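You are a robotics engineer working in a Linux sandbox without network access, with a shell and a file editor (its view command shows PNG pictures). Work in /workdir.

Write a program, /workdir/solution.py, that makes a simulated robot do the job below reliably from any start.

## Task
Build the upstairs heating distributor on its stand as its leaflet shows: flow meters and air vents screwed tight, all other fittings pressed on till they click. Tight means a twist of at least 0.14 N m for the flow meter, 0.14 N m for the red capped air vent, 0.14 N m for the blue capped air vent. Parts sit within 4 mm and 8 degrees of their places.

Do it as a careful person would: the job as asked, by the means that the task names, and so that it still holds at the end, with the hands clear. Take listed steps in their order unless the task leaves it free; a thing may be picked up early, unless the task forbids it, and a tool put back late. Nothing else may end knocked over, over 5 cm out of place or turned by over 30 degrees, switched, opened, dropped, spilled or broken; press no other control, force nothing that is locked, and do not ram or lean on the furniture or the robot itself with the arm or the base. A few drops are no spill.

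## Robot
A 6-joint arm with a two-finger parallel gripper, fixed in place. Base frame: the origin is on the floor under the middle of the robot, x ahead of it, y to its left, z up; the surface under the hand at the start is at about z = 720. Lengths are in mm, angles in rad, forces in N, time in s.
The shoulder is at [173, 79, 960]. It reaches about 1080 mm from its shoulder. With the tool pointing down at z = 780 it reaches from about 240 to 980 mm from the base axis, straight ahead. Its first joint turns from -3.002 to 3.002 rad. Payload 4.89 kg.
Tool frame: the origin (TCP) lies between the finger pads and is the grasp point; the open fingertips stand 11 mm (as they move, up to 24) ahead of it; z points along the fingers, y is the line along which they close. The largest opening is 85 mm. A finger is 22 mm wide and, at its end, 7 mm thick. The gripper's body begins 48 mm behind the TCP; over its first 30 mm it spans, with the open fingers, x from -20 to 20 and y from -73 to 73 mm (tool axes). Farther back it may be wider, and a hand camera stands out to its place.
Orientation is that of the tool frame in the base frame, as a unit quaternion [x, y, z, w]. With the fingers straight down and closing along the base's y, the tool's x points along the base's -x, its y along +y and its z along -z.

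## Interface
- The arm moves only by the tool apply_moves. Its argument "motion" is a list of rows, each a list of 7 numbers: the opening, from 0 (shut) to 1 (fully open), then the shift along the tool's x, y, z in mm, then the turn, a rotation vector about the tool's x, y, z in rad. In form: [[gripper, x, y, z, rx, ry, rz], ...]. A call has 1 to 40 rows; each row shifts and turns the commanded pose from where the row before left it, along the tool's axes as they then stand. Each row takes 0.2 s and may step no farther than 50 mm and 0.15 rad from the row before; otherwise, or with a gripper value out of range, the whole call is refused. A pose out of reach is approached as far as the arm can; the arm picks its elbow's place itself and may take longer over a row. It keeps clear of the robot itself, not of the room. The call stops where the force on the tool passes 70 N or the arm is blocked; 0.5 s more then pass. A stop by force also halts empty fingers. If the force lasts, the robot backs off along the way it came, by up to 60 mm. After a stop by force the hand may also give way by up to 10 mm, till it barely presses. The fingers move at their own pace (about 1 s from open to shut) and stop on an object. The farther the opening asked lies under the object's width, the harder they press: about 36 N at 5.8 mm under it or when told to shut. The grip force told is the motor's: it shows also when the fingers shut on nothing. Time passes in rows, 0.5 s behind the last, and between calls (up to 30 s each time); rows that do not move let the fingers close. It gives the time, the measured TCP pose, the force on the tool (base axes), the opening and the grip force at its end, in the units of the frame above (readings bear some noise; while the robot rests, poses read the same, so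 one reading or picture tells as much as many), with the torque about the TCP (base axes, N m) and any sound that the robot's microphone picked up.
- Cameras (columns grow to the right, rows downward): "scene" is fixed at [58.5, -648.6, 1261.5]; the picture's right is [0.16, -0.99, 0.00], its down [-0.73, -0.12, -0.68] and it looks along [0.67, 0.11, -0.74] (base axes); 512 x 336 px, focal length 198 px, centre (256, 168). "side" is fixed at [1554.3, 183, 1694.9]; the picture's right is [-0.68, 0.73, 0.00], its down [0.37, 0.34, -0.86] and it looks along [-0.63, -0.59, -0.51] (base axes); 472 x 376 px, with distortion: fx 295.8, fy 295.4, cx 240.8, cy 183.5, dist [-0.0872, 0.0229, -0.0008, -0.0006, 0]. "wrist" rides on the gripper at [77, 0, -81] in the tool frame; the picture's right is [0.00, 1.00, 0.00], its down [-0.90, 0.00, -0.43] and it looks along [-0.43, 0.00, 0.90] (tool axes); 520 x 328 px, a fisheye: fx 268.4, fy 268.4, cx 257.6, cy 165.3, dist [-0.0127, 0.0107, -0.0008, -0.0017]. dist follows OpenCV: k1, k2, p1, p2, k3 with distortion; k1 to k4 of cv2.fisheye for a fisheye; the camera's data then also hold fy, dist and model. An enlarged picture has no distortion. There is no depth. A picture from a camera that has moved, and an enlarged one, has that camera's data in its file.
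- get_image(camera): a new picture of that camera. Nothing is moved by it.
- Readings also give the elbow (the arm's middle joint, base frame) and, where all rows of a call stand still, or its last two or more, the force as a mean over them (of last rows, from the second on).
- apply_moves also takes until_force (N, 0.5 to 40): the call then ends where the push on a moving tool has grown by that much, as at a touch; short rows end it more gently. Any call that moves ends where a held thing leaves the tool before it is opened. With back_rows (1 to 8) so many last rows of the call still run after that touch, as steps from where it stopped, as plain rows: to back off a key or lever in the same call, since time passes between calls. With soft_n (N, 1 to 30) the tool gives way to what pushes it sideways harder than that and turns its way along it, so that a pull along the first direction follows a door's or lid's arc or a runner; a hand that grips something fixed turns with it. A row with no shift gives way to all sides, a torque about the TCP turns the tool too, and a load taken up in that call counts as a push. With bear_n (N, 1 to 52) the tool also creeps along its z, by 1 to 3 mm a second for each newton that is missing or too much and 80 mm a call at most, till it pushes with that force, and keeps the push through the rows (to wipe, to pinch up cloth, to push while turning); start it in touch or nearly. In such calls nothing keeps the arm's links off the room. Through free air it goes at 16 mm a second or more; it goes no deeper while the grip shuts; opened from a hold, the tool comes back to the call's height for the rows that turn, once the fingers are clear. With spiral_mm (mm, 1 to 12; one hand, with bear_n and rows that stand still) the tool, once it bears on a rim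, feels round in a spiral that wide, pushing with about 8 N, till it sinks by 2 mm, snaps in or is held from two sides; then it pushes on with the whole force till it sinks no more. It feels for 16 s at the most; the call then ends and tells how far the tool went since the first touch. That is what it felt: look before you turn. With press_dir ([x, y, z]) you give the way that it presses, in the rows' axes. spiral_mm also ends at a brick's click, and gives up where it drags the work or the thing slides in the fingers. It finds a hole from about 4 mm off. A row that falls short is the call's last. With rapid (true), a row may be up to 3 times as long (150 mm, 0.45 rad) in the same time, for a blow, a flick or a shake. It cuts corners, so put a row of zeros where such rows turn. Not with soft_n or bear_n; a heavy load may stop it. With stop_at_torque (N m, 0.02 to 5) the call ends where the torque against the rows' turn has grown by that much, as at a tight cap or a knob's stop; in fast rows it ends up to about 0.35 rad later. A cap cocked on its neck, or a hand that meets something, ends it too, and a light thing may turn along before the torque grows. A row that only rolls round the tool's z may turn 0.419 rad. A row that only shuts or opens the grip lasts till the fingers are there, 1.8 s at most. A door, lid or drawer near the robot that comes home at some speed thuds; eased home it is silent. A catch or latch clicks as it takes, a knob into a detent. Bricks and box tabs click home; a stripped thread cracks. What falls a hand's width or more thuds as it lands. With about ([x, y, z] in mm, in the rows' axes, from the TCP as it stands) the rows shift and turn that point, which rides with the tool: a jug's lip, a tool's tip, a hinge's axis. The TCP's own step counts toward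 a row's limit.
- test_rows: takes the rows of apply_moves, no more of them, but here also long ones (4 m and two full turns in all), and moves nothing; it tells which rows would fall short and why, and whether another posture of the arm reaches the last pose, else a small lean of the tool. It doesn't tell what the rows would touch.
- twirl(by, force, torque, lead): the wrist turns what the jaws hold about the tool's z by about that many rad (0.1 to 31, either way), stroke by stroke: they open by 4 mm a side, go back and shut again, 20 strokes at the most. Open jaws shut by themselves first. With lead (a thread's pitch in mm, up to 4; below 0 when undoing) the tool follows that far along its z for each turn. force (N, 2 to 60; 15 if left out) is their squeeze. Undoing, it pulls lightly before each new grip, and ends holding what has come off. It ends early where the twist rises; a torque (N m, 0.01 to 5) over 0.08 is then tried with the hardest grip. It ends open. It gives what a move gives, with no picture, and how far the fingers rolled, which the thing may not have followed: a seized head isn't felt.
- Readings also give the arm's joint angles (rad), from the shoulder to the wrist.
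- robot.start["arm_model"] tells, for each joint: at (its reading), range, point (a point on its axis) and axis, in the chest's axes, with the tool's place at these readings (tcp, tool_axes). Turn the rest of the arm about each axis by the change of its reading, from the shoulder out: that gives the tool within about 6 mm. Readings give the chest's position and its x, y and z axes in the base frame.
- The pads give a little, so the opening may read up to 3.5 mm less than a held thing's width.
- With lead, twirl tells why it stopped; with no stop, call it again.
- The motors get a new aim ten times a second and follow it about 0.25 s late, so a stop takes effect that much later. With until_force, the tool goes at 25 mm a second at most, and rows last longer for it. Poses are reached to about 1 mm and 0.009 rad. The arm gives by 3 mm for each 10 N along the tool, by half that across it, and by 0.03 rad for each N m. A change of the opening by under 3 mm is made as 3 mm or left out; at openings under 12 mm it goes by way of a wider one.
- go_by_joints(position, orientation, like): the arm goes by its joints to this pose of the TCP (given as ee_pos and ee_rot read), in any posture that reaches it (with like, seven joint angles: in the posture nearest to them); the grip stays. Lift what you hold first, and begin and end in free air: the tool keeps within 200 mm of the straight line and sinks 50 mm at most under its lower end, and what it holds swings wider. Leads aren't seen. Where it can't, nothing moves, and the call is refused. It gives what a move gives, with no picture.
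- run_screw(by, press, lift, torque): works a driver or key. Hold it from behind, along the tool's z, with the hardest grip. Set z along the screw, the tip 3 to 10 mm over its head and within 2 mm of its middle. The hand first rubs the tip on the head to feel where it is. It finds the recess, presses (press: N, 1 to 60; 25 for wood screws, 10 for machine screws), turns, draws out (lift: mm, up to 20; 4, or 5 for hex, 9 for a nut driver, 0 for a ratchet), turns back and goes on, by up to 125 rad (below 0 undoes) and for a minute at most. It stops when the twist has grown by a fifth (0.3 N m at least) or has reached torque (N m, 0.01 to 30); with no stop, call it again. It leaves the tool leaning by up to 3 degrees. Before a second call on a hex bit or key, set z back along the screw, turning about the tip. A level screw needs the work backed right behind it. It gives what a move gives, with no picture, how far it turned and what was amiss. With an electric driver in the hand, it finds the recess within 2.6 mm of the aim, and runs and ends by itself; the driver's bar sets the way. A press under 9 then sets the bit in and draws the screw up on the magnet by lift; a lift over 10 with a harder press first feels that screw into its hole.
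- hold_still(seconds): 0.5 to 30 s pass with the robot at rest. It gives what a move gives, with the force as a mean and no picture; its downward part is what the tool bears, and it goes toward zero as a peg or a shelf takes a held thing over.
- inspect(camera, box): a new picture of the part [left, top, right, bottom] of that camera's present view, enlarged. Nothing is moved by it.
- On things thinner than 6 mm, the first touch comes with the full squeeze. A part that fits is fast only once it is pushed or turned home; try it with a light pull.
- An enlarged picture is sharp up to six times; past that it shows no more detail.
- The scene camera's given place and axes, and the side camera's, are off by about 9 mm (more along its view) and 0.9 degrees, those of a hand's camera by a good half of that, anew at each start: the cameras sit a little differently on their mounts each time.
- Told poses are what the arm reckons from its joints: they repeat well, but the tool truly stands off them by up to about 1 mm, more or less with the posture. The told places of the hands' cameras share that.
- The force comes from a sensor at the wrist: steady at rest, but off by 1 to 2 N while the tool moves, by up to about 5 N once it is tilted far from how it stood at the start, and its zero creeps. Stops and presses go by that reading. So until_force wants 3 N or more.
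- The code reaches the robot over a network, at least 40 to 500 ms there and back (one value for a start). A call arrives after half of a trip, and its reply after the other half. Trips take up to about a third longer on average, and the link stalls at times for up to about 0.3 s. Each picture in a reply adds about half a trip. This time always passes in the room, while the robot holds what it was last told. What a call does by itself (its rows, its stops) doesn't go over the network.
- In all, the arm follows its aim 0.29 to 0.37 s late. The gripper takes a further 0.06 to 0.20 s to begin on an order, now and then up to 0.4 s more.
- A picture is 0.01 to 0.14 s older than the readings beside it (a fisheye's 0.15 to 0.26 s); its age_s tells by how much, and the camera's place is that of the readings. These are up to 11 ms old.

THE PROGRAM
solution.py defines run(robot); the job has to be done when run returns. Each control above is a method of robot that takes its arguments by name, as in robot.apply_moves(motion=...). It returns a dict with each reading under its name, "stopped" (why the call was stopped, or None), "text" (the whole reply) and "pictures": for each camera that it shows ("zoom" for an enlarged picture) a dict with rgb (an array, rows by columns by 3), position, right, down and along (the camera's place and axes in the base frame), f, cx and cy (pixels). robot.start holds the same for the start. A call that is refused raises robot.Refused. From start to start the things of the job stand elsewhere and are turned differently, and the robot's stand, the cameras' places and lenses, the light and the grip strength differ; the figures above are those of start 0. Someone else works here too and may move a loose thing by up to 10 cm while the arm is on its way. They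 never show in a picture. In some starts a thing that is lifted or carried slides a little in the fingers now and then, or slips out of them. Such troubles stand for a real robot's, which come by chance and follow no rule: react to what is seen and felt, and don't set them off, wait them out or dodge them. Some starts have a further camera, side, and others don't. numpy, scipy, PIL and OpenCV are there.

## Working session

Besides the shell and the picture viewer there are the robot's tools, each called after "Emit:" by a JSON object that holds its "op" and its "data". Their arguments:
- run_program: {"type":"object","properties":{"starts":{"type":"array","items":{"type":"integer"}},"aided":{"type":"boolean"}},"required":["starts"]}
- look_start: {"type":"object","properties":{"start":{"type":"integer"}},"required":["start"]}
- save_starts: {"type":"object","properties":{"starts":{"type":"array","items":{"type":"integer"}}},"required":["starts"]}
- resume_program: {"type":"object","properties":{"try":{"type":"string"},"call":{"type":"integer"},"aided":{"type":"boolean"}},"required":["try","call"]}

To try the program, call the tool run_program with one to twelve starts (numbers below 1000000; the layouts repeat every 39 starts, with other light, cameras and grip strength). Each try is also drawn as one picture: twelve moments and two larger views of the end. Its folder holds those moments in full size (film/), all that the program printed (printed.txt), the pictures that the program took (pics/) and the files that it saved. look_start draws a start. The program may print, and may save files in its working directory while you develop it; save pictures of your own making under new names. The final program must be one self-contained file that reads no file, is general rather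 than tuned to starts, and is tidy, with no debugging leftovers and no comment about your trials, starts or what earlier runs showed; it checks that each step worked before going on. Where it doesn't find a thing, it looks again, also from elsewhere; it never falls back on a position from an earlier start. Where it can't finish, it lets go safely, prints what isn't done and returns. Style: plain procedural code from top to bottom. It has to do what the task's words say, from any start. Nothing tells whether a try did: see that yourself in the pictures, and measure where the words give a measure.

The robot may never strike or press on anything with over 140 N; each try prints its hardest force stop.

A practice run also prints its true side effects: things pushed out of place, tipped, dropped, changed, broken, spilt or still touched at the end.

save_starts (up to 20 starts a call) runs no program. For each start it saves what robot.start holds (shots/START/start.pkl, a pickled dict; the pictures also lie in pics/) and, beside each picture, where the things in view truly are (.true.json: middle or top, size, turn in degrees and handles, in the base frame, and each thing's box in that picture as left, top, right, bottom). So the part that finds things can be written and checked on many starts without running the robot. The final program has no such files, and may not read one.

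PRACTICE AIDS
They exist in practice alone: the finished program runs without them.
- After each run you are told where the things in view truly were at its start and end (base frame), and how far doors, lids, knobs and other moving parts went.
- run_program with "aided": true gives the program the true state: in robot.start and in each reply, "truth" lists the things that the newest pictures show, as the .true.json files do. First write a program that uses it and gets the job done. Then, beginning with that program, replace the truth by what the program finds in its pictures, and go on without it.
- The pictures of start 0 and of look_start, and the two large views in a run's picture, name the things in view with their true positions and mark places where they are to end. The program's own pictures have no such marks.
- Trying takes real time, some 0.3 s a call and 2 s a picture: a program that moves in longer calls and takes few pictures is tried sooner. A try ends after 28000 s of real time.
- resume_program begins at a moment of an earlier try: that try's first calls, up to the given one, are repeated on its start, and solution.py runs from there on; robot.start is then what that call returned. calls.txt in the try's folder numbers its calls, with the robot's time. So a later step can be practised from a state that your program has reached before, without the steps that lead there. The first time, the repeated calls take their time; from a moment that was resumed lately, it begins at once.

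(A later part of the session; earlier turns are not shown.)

View /workdir/view/a.png

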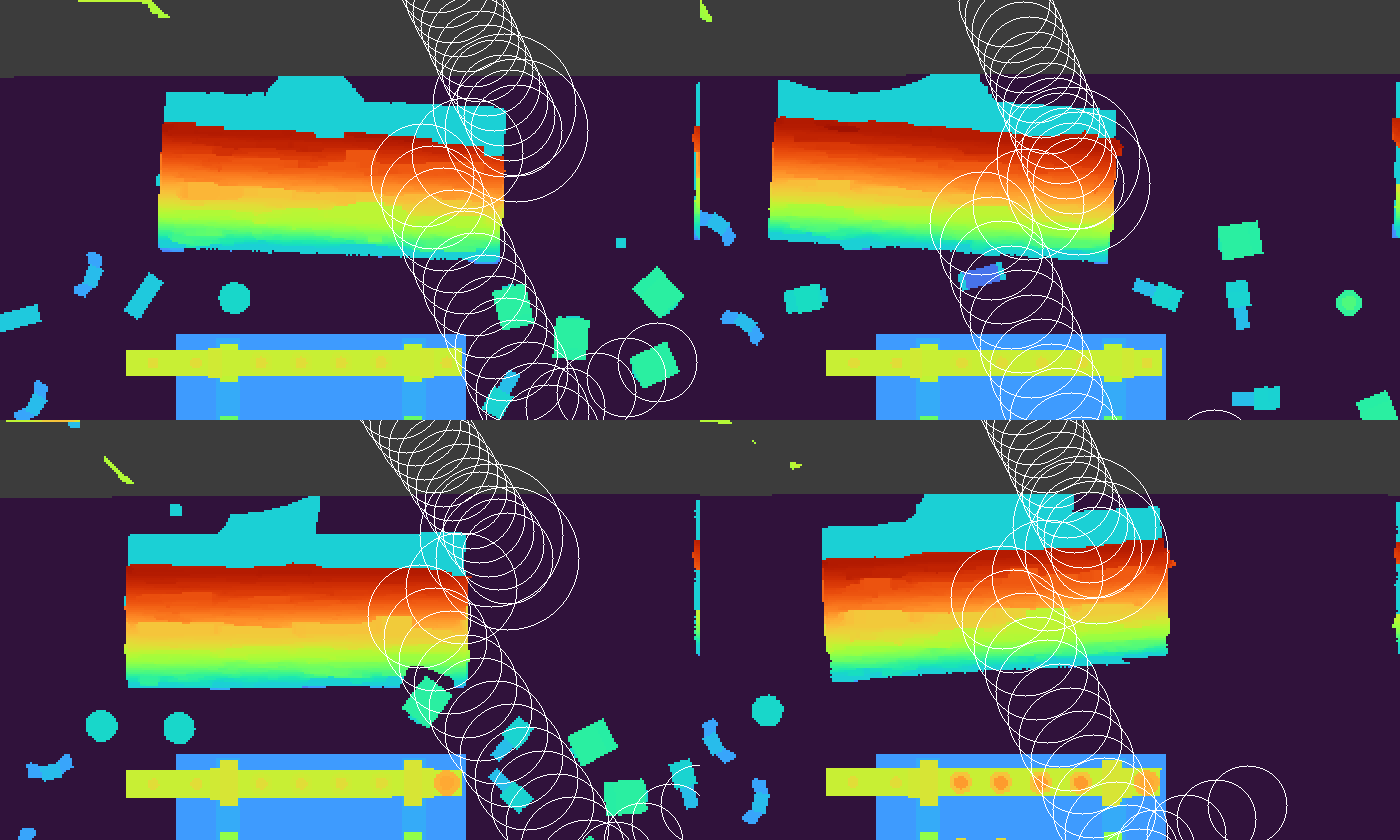

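```bash
cd /workdir && wc -l src/*.py dev/*.py && cat src/a_model.py src/b_space.py
```

```text
   219 src/a_model.py
   190 src/b_space.py
   457 src/c_vision.py
   155 src/d_motion.py
   218 src/e_plan.py
   149 src/f_find.py
   314 src/g_work.py
    46 dev/ba.py
     9 dev/build.py
     7 dev/ed.py
    77 dev/harness.py
    16 dev/lay.py
    17 dev/mont.py
    26 dev/off.py
    26 dev/pv.py
    28 dev/rect.py
    42 dev/survey_main.py
    14 dev/t1.py
    19 dev/t10.py
    15 dev/t11.py
    28 dev/t12.py
    17 dev/t13.py
    40 dev/t2.py
    35 dev/t3.py
    24 dev/t4.py
    22 dev/t5.py
    52 dev/t6.py
    40 dev/t7.py
    11 dev/t8.py
    12 dev/t9.py
    12 dev/tile.py
    11 dev/tt.py
    22 dev/tv.py
    85 dev/x0.py
    15 dev/x1.py
    24 dev/x2.py
  2494 total
"""Builds the upstairs heating distributor on its stand, in the order of its leaflet.

The wrist camera surveys the table, finds the stand, the bars and the fittings and maps what stands in the way.
A fitting that lies on its side is first stood up on a free spot. It is then taken from above and pressed on
till it clicks, or screwed on till it is tight. Lengths are in mm; poses are 4 x 4 matrices in the base frame.
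"""
import time
from itertools import combinations, product
from types import SimpleNamespace

import cv2
import numpy as np
from scipy.optimize import least_squares
from scipy.spatial.transform import Rotation

S = SimpleNamespace()       # the robot, its last readings and all that is known about the table
TOP = 720.                  # height of the table
UP = np.array([0., 0., 1.])
DEG = np.pi / 180
inv = np.linalg.inv
norm = np.linalg.norm


# ---------------------------------------------------------------------------------------------- poses and shapes

def frame(x=0., y=0., z=0., yaw=0., pitch=0., roll=0.):
    """A pose, or an array of poses if the arguments are arrays."""
    x, y, z, yaw, pitch, roll = np.broadcast_arrays(x, y, z, yaw, pitch, roll)
    turns = Rotation.from_euler('ZYX', np.stack([yaw, pitch, roll], -1).reshape(-1, 3))
    pose = np.zeros(x.shape + (4, 4))
    pose[..., :3, :3] = turns.as_matrix().reshape(x.shape + (3, 3))
    pose[..., :, 3] = np.stack([x, y, z, np.ones(x.shape)], -1)
    return pose


def placed(pose, points):
    """Points given in a pose's own axes, brought into the axes that the pose is given in."""
    return np.asarray(points, float) @ np.swapaxes(pose[..., :3, :3], -1, -2) + pose[..., None, :3, 3]


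def unit(vector):
    return vector / norm(vector, axis=-1, keepdims=True)


def ramp(value, low, high):
    return np.clip((value - low) / (high - low), 0, 1)


def turn_between(a, b):
    return Rotation.from_matrix(a[:3, :3].T @ b[:3, :3]).as_rotvec()


# A shape is a list of convex solids, each one given as its corners and its paint.
GREEN, RED, BLUE, BRASS, WHITE, GREY, BLACK, ANY = range(8)


def block(xs, ys, zs, paint):
    return np.array(list(product(xs, ys, zs)), float), paint


def drum(radius, zs, paint, x=0.):
    rim = np.arange(24) * 15 * DEG
    return np.array([(x + radius * np.cos(a), radius * np.sin(a), z) for z in zs for a in rim]), paint


def stand_shape():
    shape = [block((-180, 180), (-80, 80), (0, 12), BRASS),
             block((-35, 35), (4.75, 19.25), (12, 12.3), RED), block((-35, 35), (-78.25, -63.75), (12, 12.3), BLUE),
             block((-177, -133), (-66, -52), (12, 12.3), WHITE)]
    for side in (-1, 1):
        shape += [block((103 * side, 129 * side), (-75, 75), (12, 15), ANY),
                  block((105 * side, 125 * side), (-67.5, -22.5), (15, 57), ANY),
                  block((105 * side, 125 * side), (22.5, 67.5), (15, 89), ANY)]
    return shape


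def bar_shape(paint, stud):
    """A bar. Its first eight solids are the rings and studs of its ports."""
    shape = [drum(13, (32, 34), paint, x) for x in PORTS] + [drum(stud, (34, 46), BRASS, x) for x in PORTS]
    shape += [block((-125, 125), (-16, 16), (0, 32), ANY), block((139, 174), (-16, 16), (0, 32), BRASS),
              block((-242, -139), (-16, 16), (0, 32), BRASS)]
    shape += [block((126 * side, 139 * side), (-18, 18), (-3, 36), BRASS) for side in (-1, 1)]
    return shape + [drum(6, (32, 46), BRASS, x) for x in (VENT_X, DIAL_X, HANDLE_X)]


def vent_shape(paint):
    return [drum(13, (0, 13.5), BRASS), drum(15, (13.5, 31), BRASS), drum(15, (31, 39), paint),
            drum(14.5, (39, 43), BRASS), drum(7.5, (43, 50), paint)]


def dial_shape(paint):
    return [drum(12, (0, 14), ANY), drum(18.75, (14, 27.5), paint), drum(17, (27.5, 28), WHITE)]


def handle_shape(paint):
    wing = ((11, 3), (27, 8.4), (27, 22.2), (22, 24), (11, 16))
    wings = [(np.array([(x, y * side, z) for x in (-4.5, 4.5) for y, z in wing]), paint) for side in (-1, 1)]
    return wings + [block((-9.5, 9.5), (-11, 11), (0, 16), paint)]


# The stand's x runs from the valve ends to the vents, its y from the return bar to the flow bar. A bar's origin
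# is under the middle of its tube. A fitting's origin is the middle of its foot, and its z is up once it is on;
# a dial's x runs along its needle.
PORTS, VENT_X, DIAL_X, HANDLE_X = (-75, -25, 25, 75), 157, -156, -210
STAND = stand_shape()
SHAPES = {
    'flow bar': bar_shape(RED, 6.2),
    'return bar': bar_shape(BLUE, 7.5),
    'clip': [block((-10, 10), (-27.5, 27.5), (17, 23), BLACK), block((-10, 10), (-27.5, -23), (0, 17), BLACK),
             block((-10, 10), (23, 27.5), (0, 17), BLACK)],
    'red vent': vent_shape(RED),
    'blue vent': vent_shape(BLUE),
    'meter': [drum(12.5, (0, 13.5), BRASS), drum(13, (13.5, 30), RED), drum(7, (30, 58), ANY)],
    'actuator': [drum(19.5, (0, 13.5), GREY), drum(20, (13.5, 47), WHITE), drum(18, (47, 49), WHITE),
                 drum(6.5, (49, 51.5), BLUE)],
    'red handle': handle_shape(RED),
    'blue handle': handle_shape(BLUE),
    'red dial': dial_shape(RED),
    'blue dial': dial_shape(BLUE),
}
CORNERS = {kind: np.vstack([corners for corners, _ in shape]) for kind, shape in SHAPES.items()}
MIDDLE = {kind: (corners.min(0) + corners.max(0)) / 2 for kind, corners in CORNERS.items()}

# The leaflet's steps. Each seat is: what goes there, on which bar (or on the stand), and its pose there.
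STEPS = [
    [('flow bar', None, frame(0, 45, 62)), ('return bar', None, frame(0, -45, 29.5))],
    [('clip', bar, frame(x, 0, 16.5)) for bar in ('return bar', 'flow bar') for x in (-114.3, 114.3)],
    [('blue vent', 'return bar', frame(VENT_X, 0, 34)), ('red vent', 'flow bar', frame(VENT_X, 0, 34))]
    + [('meter', 'flow bar', frame(x, 0, 34)) for x in PORTS],
    [('actuator', 'return bar', frame(x, 0, 34)) for x in PORTS],
    [('blue handle', 'return bar', frame(HANDLE_X, 0, 34, np.pi / 2)),
     ('red handle', 'flow bar', frame(HANDLE_X, 0, 34, np.pi / 2)),
     ('blue dial', 'return bar', frame(DIAL_X, 0, 34, 131 * DEG)),
     ('red dial', 'flow bar', frame(DIAL_X, 0, 34, 131 * DEG))],
]
SEATS = [seat for step in STEPS for seat in step]


def family(kind):
    return kind.split()[-1]


def resting(kind, x, y, yaw, pitch, level=TOP):
    """The pose of a part that rests on a level with its middle over x, y, pitched about its own y."""
    pose = frame(yaw=yaw, pitch=pitch)
    pose[..., :3, 3] -= placed(pose, [MIDDLE[kind]])[..., 0, :]
    pose[..., 0, 3] += x
    pose[..., 1, 3] += y
    pose[..., 2, 3] += level - placed(pose, CORNERS[kind])[..., 2].min(-1)
    return pose


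def middle(part):
    return placed(part.pose, [MIDDLE[part.kind]])[0]


def distance_out(points):
    """How far each point is from the arm's first axis."""
    return norm((points - SHOULDER)[..., :2], axis=-1)


def level_under(points):
    """The height of the table, or of the stand's board, under each point."""
    return TOP + 12 * (abs(placed(inv(S.stand), points)[..., :2]) < (180, 80)).all(-1)


def loose_parts():
    return [part for part in S.parts if not part.fitted and part.pose is not None]


def seat_pose(seat):
    """Where a seat is, by the measured pose of its bar once that lies on the stand."""
    _, carrier, pose = seat
    for bar, (_, _, on_stand) in zip(S.parts, STEPS[0]):
        if bar.kind == carrier:
            return (bar.pose if bar.fitted else S.stand @ on_stand) @ pose
    return S.stand @ pose


def is_filled(seat):
    return any(part.fitted and norm((part.pose - seat_pose(seat))[:3, 3]) < 10 for part in S.parts)


def solids_of(shape, pose):
    return [(placed(pose, corners), paint) for corners, paint in shape]


def top_of(solid):
    return solid[0][:, 2].max()


def known_solids(*but):
    """The stand and the parts whose places are known, but for some, in the base frame."""
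    solids = solids_of(STAND, S.stand)
    for part in S.parts:
        if part.pose is not None and not any(part is other for other in (S.held, *but)):
            solids += solids_of(SHAPES[part.kind], part.pose)
    return solids


def planned_solids(seats):
    return [solid for seat in seats for solid in solids_of(SHAPES[seat[0]], seat_pose(seat))]


def finger_reach(width):
    """How far the fingertips stand ahead of the TCP at an opening."""
    return np.sqrt(57.5 ** 2 - (width / 2 - 5.5) ** 2) - 33


def hand_shape(width):
    """What the wrist camera sees of the hand, in the tool's axes."""
    tip, pad = finger_reach(width), width / 2
    shape = [block((-21, 21), (-38, 38), (-62, -48), ANY), drum(39, (-100, -60), ANY)]
    for side in (-1, 1):
        shape += [block((-11.5, 11.5), (side * pad, side * (pad + 9)), (tip - 38, tip), ANY),
                  block((-14, 14), (side * pad, side * (pad + 33)), (tip - 60, tip - 36), ANY),
                  (np.array([(x, side * y, z) for x in (-21, 21) for y, z in
                             ((pad, tip - 38), (pad + 15, tip - 40), (35, -64), (8, -64))]), ANY)]
    return shape


# ------------------------------------------------------------------------------------------- arm and free space

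SHOULDER = np.array([60., 0., 960.])
UPPER_ARM, FOREARM, WRIST_ASIDE, WRIST_AHEAD, HAND = 425, 392, 134, 100, 242
DOWN = frame(pitch=np.pi)
LENS = frame(77, 0, -81.5, np.pi / 2, 0, -25.476 * DEG)     # the wrist camera in the tool's axes
CELL = 2.5
HEADINGS = (-1.83, 1.3)                                     # beyond these the arm meets the robot's own mast
LEVELS = np.r_[0:300:4, 300:420:10]
LEVEL_AT = np.searchsorted(LEVELS, np.arange(420), 'right') - 1


def posture_of(tool):
    """The arm's heading, the reach and rise of the forearm's end, and the wrist's pitch, tilt and roll."""
    x, y, z = np.moveaxis(tool[..., :3, 3] - HAND * tool[..., :3, 2] - SHOULDER, -1, 0)
    reach = np.sqrt(np.maximum(x ** 2 + y ** 2 - WRIST_ASIDE ** 2, 1))
    heading = np.arctan2(y, x) - np.arctan2(WRIST_ASIDE, reach)
    turn = inv(frame(yaw=heading)) @ tool
    pitch, tilt = np.arctan2(-turn[..., 0, 2], -turn[..., 2, 2]), np.arcsin(turn[..., 1, 2].clip(-1, 1))
    roll = np.arctan2(turn[..., 1, 0], turn[..., 1, 1])
    return np.stack([heading, reach - WRIST_AHEAD * np.cos(pitch), z + WRIST_AHEAD * np.sin(pitch), pitch, tilt, roll], -1)


def tool_at(posture):
    heading, reach, rise, pitch, tilt, roll = np.moveaxis(posture, -1, 0)
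    return (frame(*SHOULDER, heading) @ frame(reach, WRIST_ASIDE, rise, 0, pitch) @ frame(WRIST_AHEAD, roll=tilt)
            @ DOWN @ frame(z=HAND, yaw=roll))


def span_of(posture):
    return np.hypot(posture[..., 1], posture[..., 2])


def within_reach(posture):
    """Whether the arm can take a posture without meeting its own column, which is wider low down."""
    clear = posture[..., 1] > np.interp(posture[..., 2], (-120, 0, 150, 250), (400, 250, 250, 150))
    return (clear & (span_of(posture) < 813) & (abs(posture[..., 3:5]) < 68 * DEG).all(-1)
            & (posture[..., 0] == posture[..., 0].clip(*HEADINGS)) & (abs(posture[..., 5]) < 2.95))


def arm_balls(posture):
    """Balls that cover the links from the upper arm to the wrist: their middles and radii."""
    heading, reach, rise = np.moveaxis(posture[..., :3], -1, 0)
    span = span_of(posture).clip(100, UPPER_ARM + FOREARM)
    slope = np.arctan2(rise, reach) + np.arccos((span ** 2 + UPPER_ARM ** 2 - FOREARM ** 2) / (2 * span * UPPER_ARM))
    elbow = UPPER_ARM * np.stack([np.cos(slope), 0 * slope, np.sin(slope)], -1)[..., None, :]
    wrist = np.stack([reach, 0 * reach, rise], -1)[..., None, :]
    aside, share = np.array([0, 1., 0]), np.linspace(0, 1, 13)[:, None]
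    middles = [elbow * (.4 + .6 * share) + 138 * aside, elbow * share[11:] + 138 * aside, elbow + 70 * aside,
               elbow + 1.07 * (wrist - elbow) * share + 7 * aside, wrist + 170 * share[3::3] * aside]
    radii = np.repeat([58, 90, 70, 66, 50], [13, 2, 1, 13, 4])
    return placed(frame(*SHOULDER, heading), np.concatenate(middles, -2)), radii


def hand_balls(width):
    """Balls that cover the hand at an opening, in the tool's axes. The first eight are the fingertips' corners."""
    tip, pad = finger_reach(width), width / 2
    finger = [(10.5, pad + y, tip - .5, 0) for y in (.5, 6.5)]
    finger += [(x, pad + 4, tip - z, 4) for x in (2.5, 7) for z in (4, 12, 20, 28)]
    finger += [(5, pad + 7, tip - 37, 9), (6, pad + 24, tip - 49, 10.5), (12, pad + 4, tip - 48, 9), (11, 12, -58, 10),
               (11, 30, -58, 10), (4, 49 + width / 12, -58, 16), (4, 46 + width / 12, -78, 16)]
    body = [(27 * np.cos(a), 27 * np.sin(a), -72, 13) for a in np.arange(8) * np.pi / 4]
    body += [(0, 0, -z, 42) for z in (102, 135, 170)] + [(0, 0, -205, 48), (0, 0, -HAND, 52), (0, 0, -280, 48)]
    body += [(85, 0, -88, 26), (55, 0, -97, 20), (-42, 0, -67, 15), (-42, 0, -93, 15)]
    return np.array([(x * i, y * j, z, r) for x, y, z, r in finger for i in (-1, 1) for j in (-1, 1)] + body)


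def load_points(kind):
    """Points round a part, in its own axes."""
    low, high = CORNERS[kind].min(0), CORNERS[kind].max(0)
    return np.array(list(product(*[np.linspace(a, b, int((b - a) / 18) + 2) for a, b in zip(low, high)])))


def lay_grid():
    """Lays the maps' grid over the table, round the stand."""
    S.map_pose = S.stand @ frame(-650, -450)
    x, y = np.meshgrid(np.arange(0, 1400, CELL), np.arange(0, 950, CELL))
    S.grid = placed(S.map_pose, np.dstack([x, y, 0 * x]))
    S.clutter, S.heights = np.zeros(x.shape, np.float32), None


def on_map(points):
    return (points[..., :2] - S.map_pose[:2, 3]) @ S.map_pose[:2, :2] / CELL


def cells_of(points):
    """Row and column of the maps under each point."""
    cells = np.rint(on_map(points)).astype(int)
    return cells[..., 1].clip(0, S.grid.shape[0] - 1), cells[..., 0].clip(0, S.grid.shape[1] - 1)


def fill(image, points, value):
    hull = cv2.convexHull(np.round(np.clip(points, -9000, 9000) * 16).astype(np.int32))
    cv2.fillConvexPoly(image, hull, value, cv2.LINE_8, 4)


def height_map(solids):
    heights = np.zeros_like(S.clutter)
    for corners, _ in sorted(solids, key=top_of):
        fill(heights, on_map(corners), corners[:, 2].max() - TOP)
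    return heights


def gap_to(mask):
    """Each cell's distance from a mask."""
    return CELL * cv2.distanceTransform((~mask).astype(np.uint8), cv2.DIST_L2, 5).clip(0, 400)


def map_room(*but, planned=()):
    """Works out, level by level, how far each point over the table is from all that stands on it, but some parts."""
    heights = np.maximum(S.clutter, height_map([*known_solids(*but), *planned]))
    if np.array_equal(heights, S.heights):
        return
    S.heights, S.room = heights, np.zeros((len(LEVELS),) + heights.shape, np.uint8)
    aside, top = np.full(heights.shape, 999, np.float32), np.zeros_like(heights)
    for index, level in enumerate(LEVELS):
        beside = gap_to(heights > level)
        below = np.sqrt(aside ** 2 + (level - top).clip(0) ** 2)
        aside, top = np.where(beside <= below, beside, aside), np.where(beside <= below, level + np.float32(2), top)
        S.room[index] = np.minimum(2 * np.minimum(beside, below), 255)


def room_at(points):
    height = points[..., 2] - TOP
    room = S.room[(LEVEL_AT[height.clip(0, 419).astype(int)],) + cells_of(points)] / 2
    return np.maximum(room, height - S.heights.max())


def off_table(tools, width):
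    """Whether the hand stays off the table at each pose; the fingertips may come closest."""
    hand = hand_balls(width)
    heights = placed(tools, hand[:, :3])[..., 2] - TOP - hand[:, 3]
    return (heights.min(-1) > 2.5) & (heights[..., 40:].min(-1) > 6)


def clearance(tools, width, load=None):
    """How far the arm, the hand and a load stay from all else at each pose; -99 where the arm can't be."""
    posture, hand = posture_of(tools), hand_balls(width)
    links, radii = arm_balls(posture)
    middles = placed(tools, hand[:, :3])
    own_column = distance_out(middles) - hand[:, 3] - 230
    gaps = [room_at(links) - radii, links[..., 2] - TOP - radii - 10, own_column,
            room_at(middles) - hand[:, 3], (middles[..., 2] - TOP - hand[:, 3])[..., 40:]]
    if load is not None:
        gaps.append(room_at(placed(tools, load)))
    return np.where(within_reach(posture) & off_table(tools, width), np.concatenate(gaps, -1).min(-1), -99)


def shunned(tools):
    """For each pose, how many setbacks there were at about that place with the tool turned about like that."""
    return sum((norm((tools - pose)[:, :2, 3], axis=1) < 30) & (norm((tools - pose)[:, :3, :3], axis=(1, 2)) < .45)
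               for pose in S.setbacks)


def in_steps(postures, shift, turn):
    """Tool poses along a chain of postures, in steps no longer than the given shift and turn."""
    poses = []
    for a, b in zip(postures, postures[1:]):
        probe = tool_at(np.linspace(a, b, 13))
        shifts = norm(np.diff(probe[:, :3, 3], axis=0), axis=1)
        turns = Rotation.from_matrix((inv(probe[:-1]) @ probe[1:])[:, :3, :3]).magnitude()
        count = int(12 * max(shifts.max() / shift, turns.max() / turn)) + 1
        poses.append(tool_at(np.linspace(a, b, count + 1)[1:]))
    return np.concatenate(poses)


def route(start, goal, width, load):
    """The lowest chain of postures from one pose to another that keeps well clear of everything, or None."""
    ends = posture_of(np.array([start, goal]))
    best, chosen = -np.inf, None
    for lift in (None, 0, 30, 60, 100, 150, 210, 280, 360):
        chain = ends
        if lift is not None:
            raised = ends.copy()
            raised[:, 2] = min(ends[:, 2].max() + lift, 520)
            raised[:, 1] = np.minimum(raised[:, 1], np.sqrt(808 ** 2 - raised[:, 2] ** 2))
            chain = np.array([ends[0], *raised, ends[1]])
        poses = np.concatenate([[start], in_steps(chain, 12, .07)])
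        gaps = clearance(poses, width, load)
        lowest = placed(poses, hand_balls(width)[:8, :3] if load is None else load)[..., 2].min(-1) - TOP
        gaps = np.minimum(gaps, lowest - 12)
        away = [norm(poses[:, :3, 3] - poses[end, :3, 3], axis=1) for end in (0, -1)]
        wanted = np.minimum(18, np.minimum(gaps[0] + away[0] / 5, gaps[-1] + away[1] / 5) - 3)
        if (gaps - wanted).min() > best and (gaps > np.minimum(wanted, 3)).all():
            best, chosen = (gaps - wanted).min(), chain
        if best >= 0:
            break
    return chosen
```

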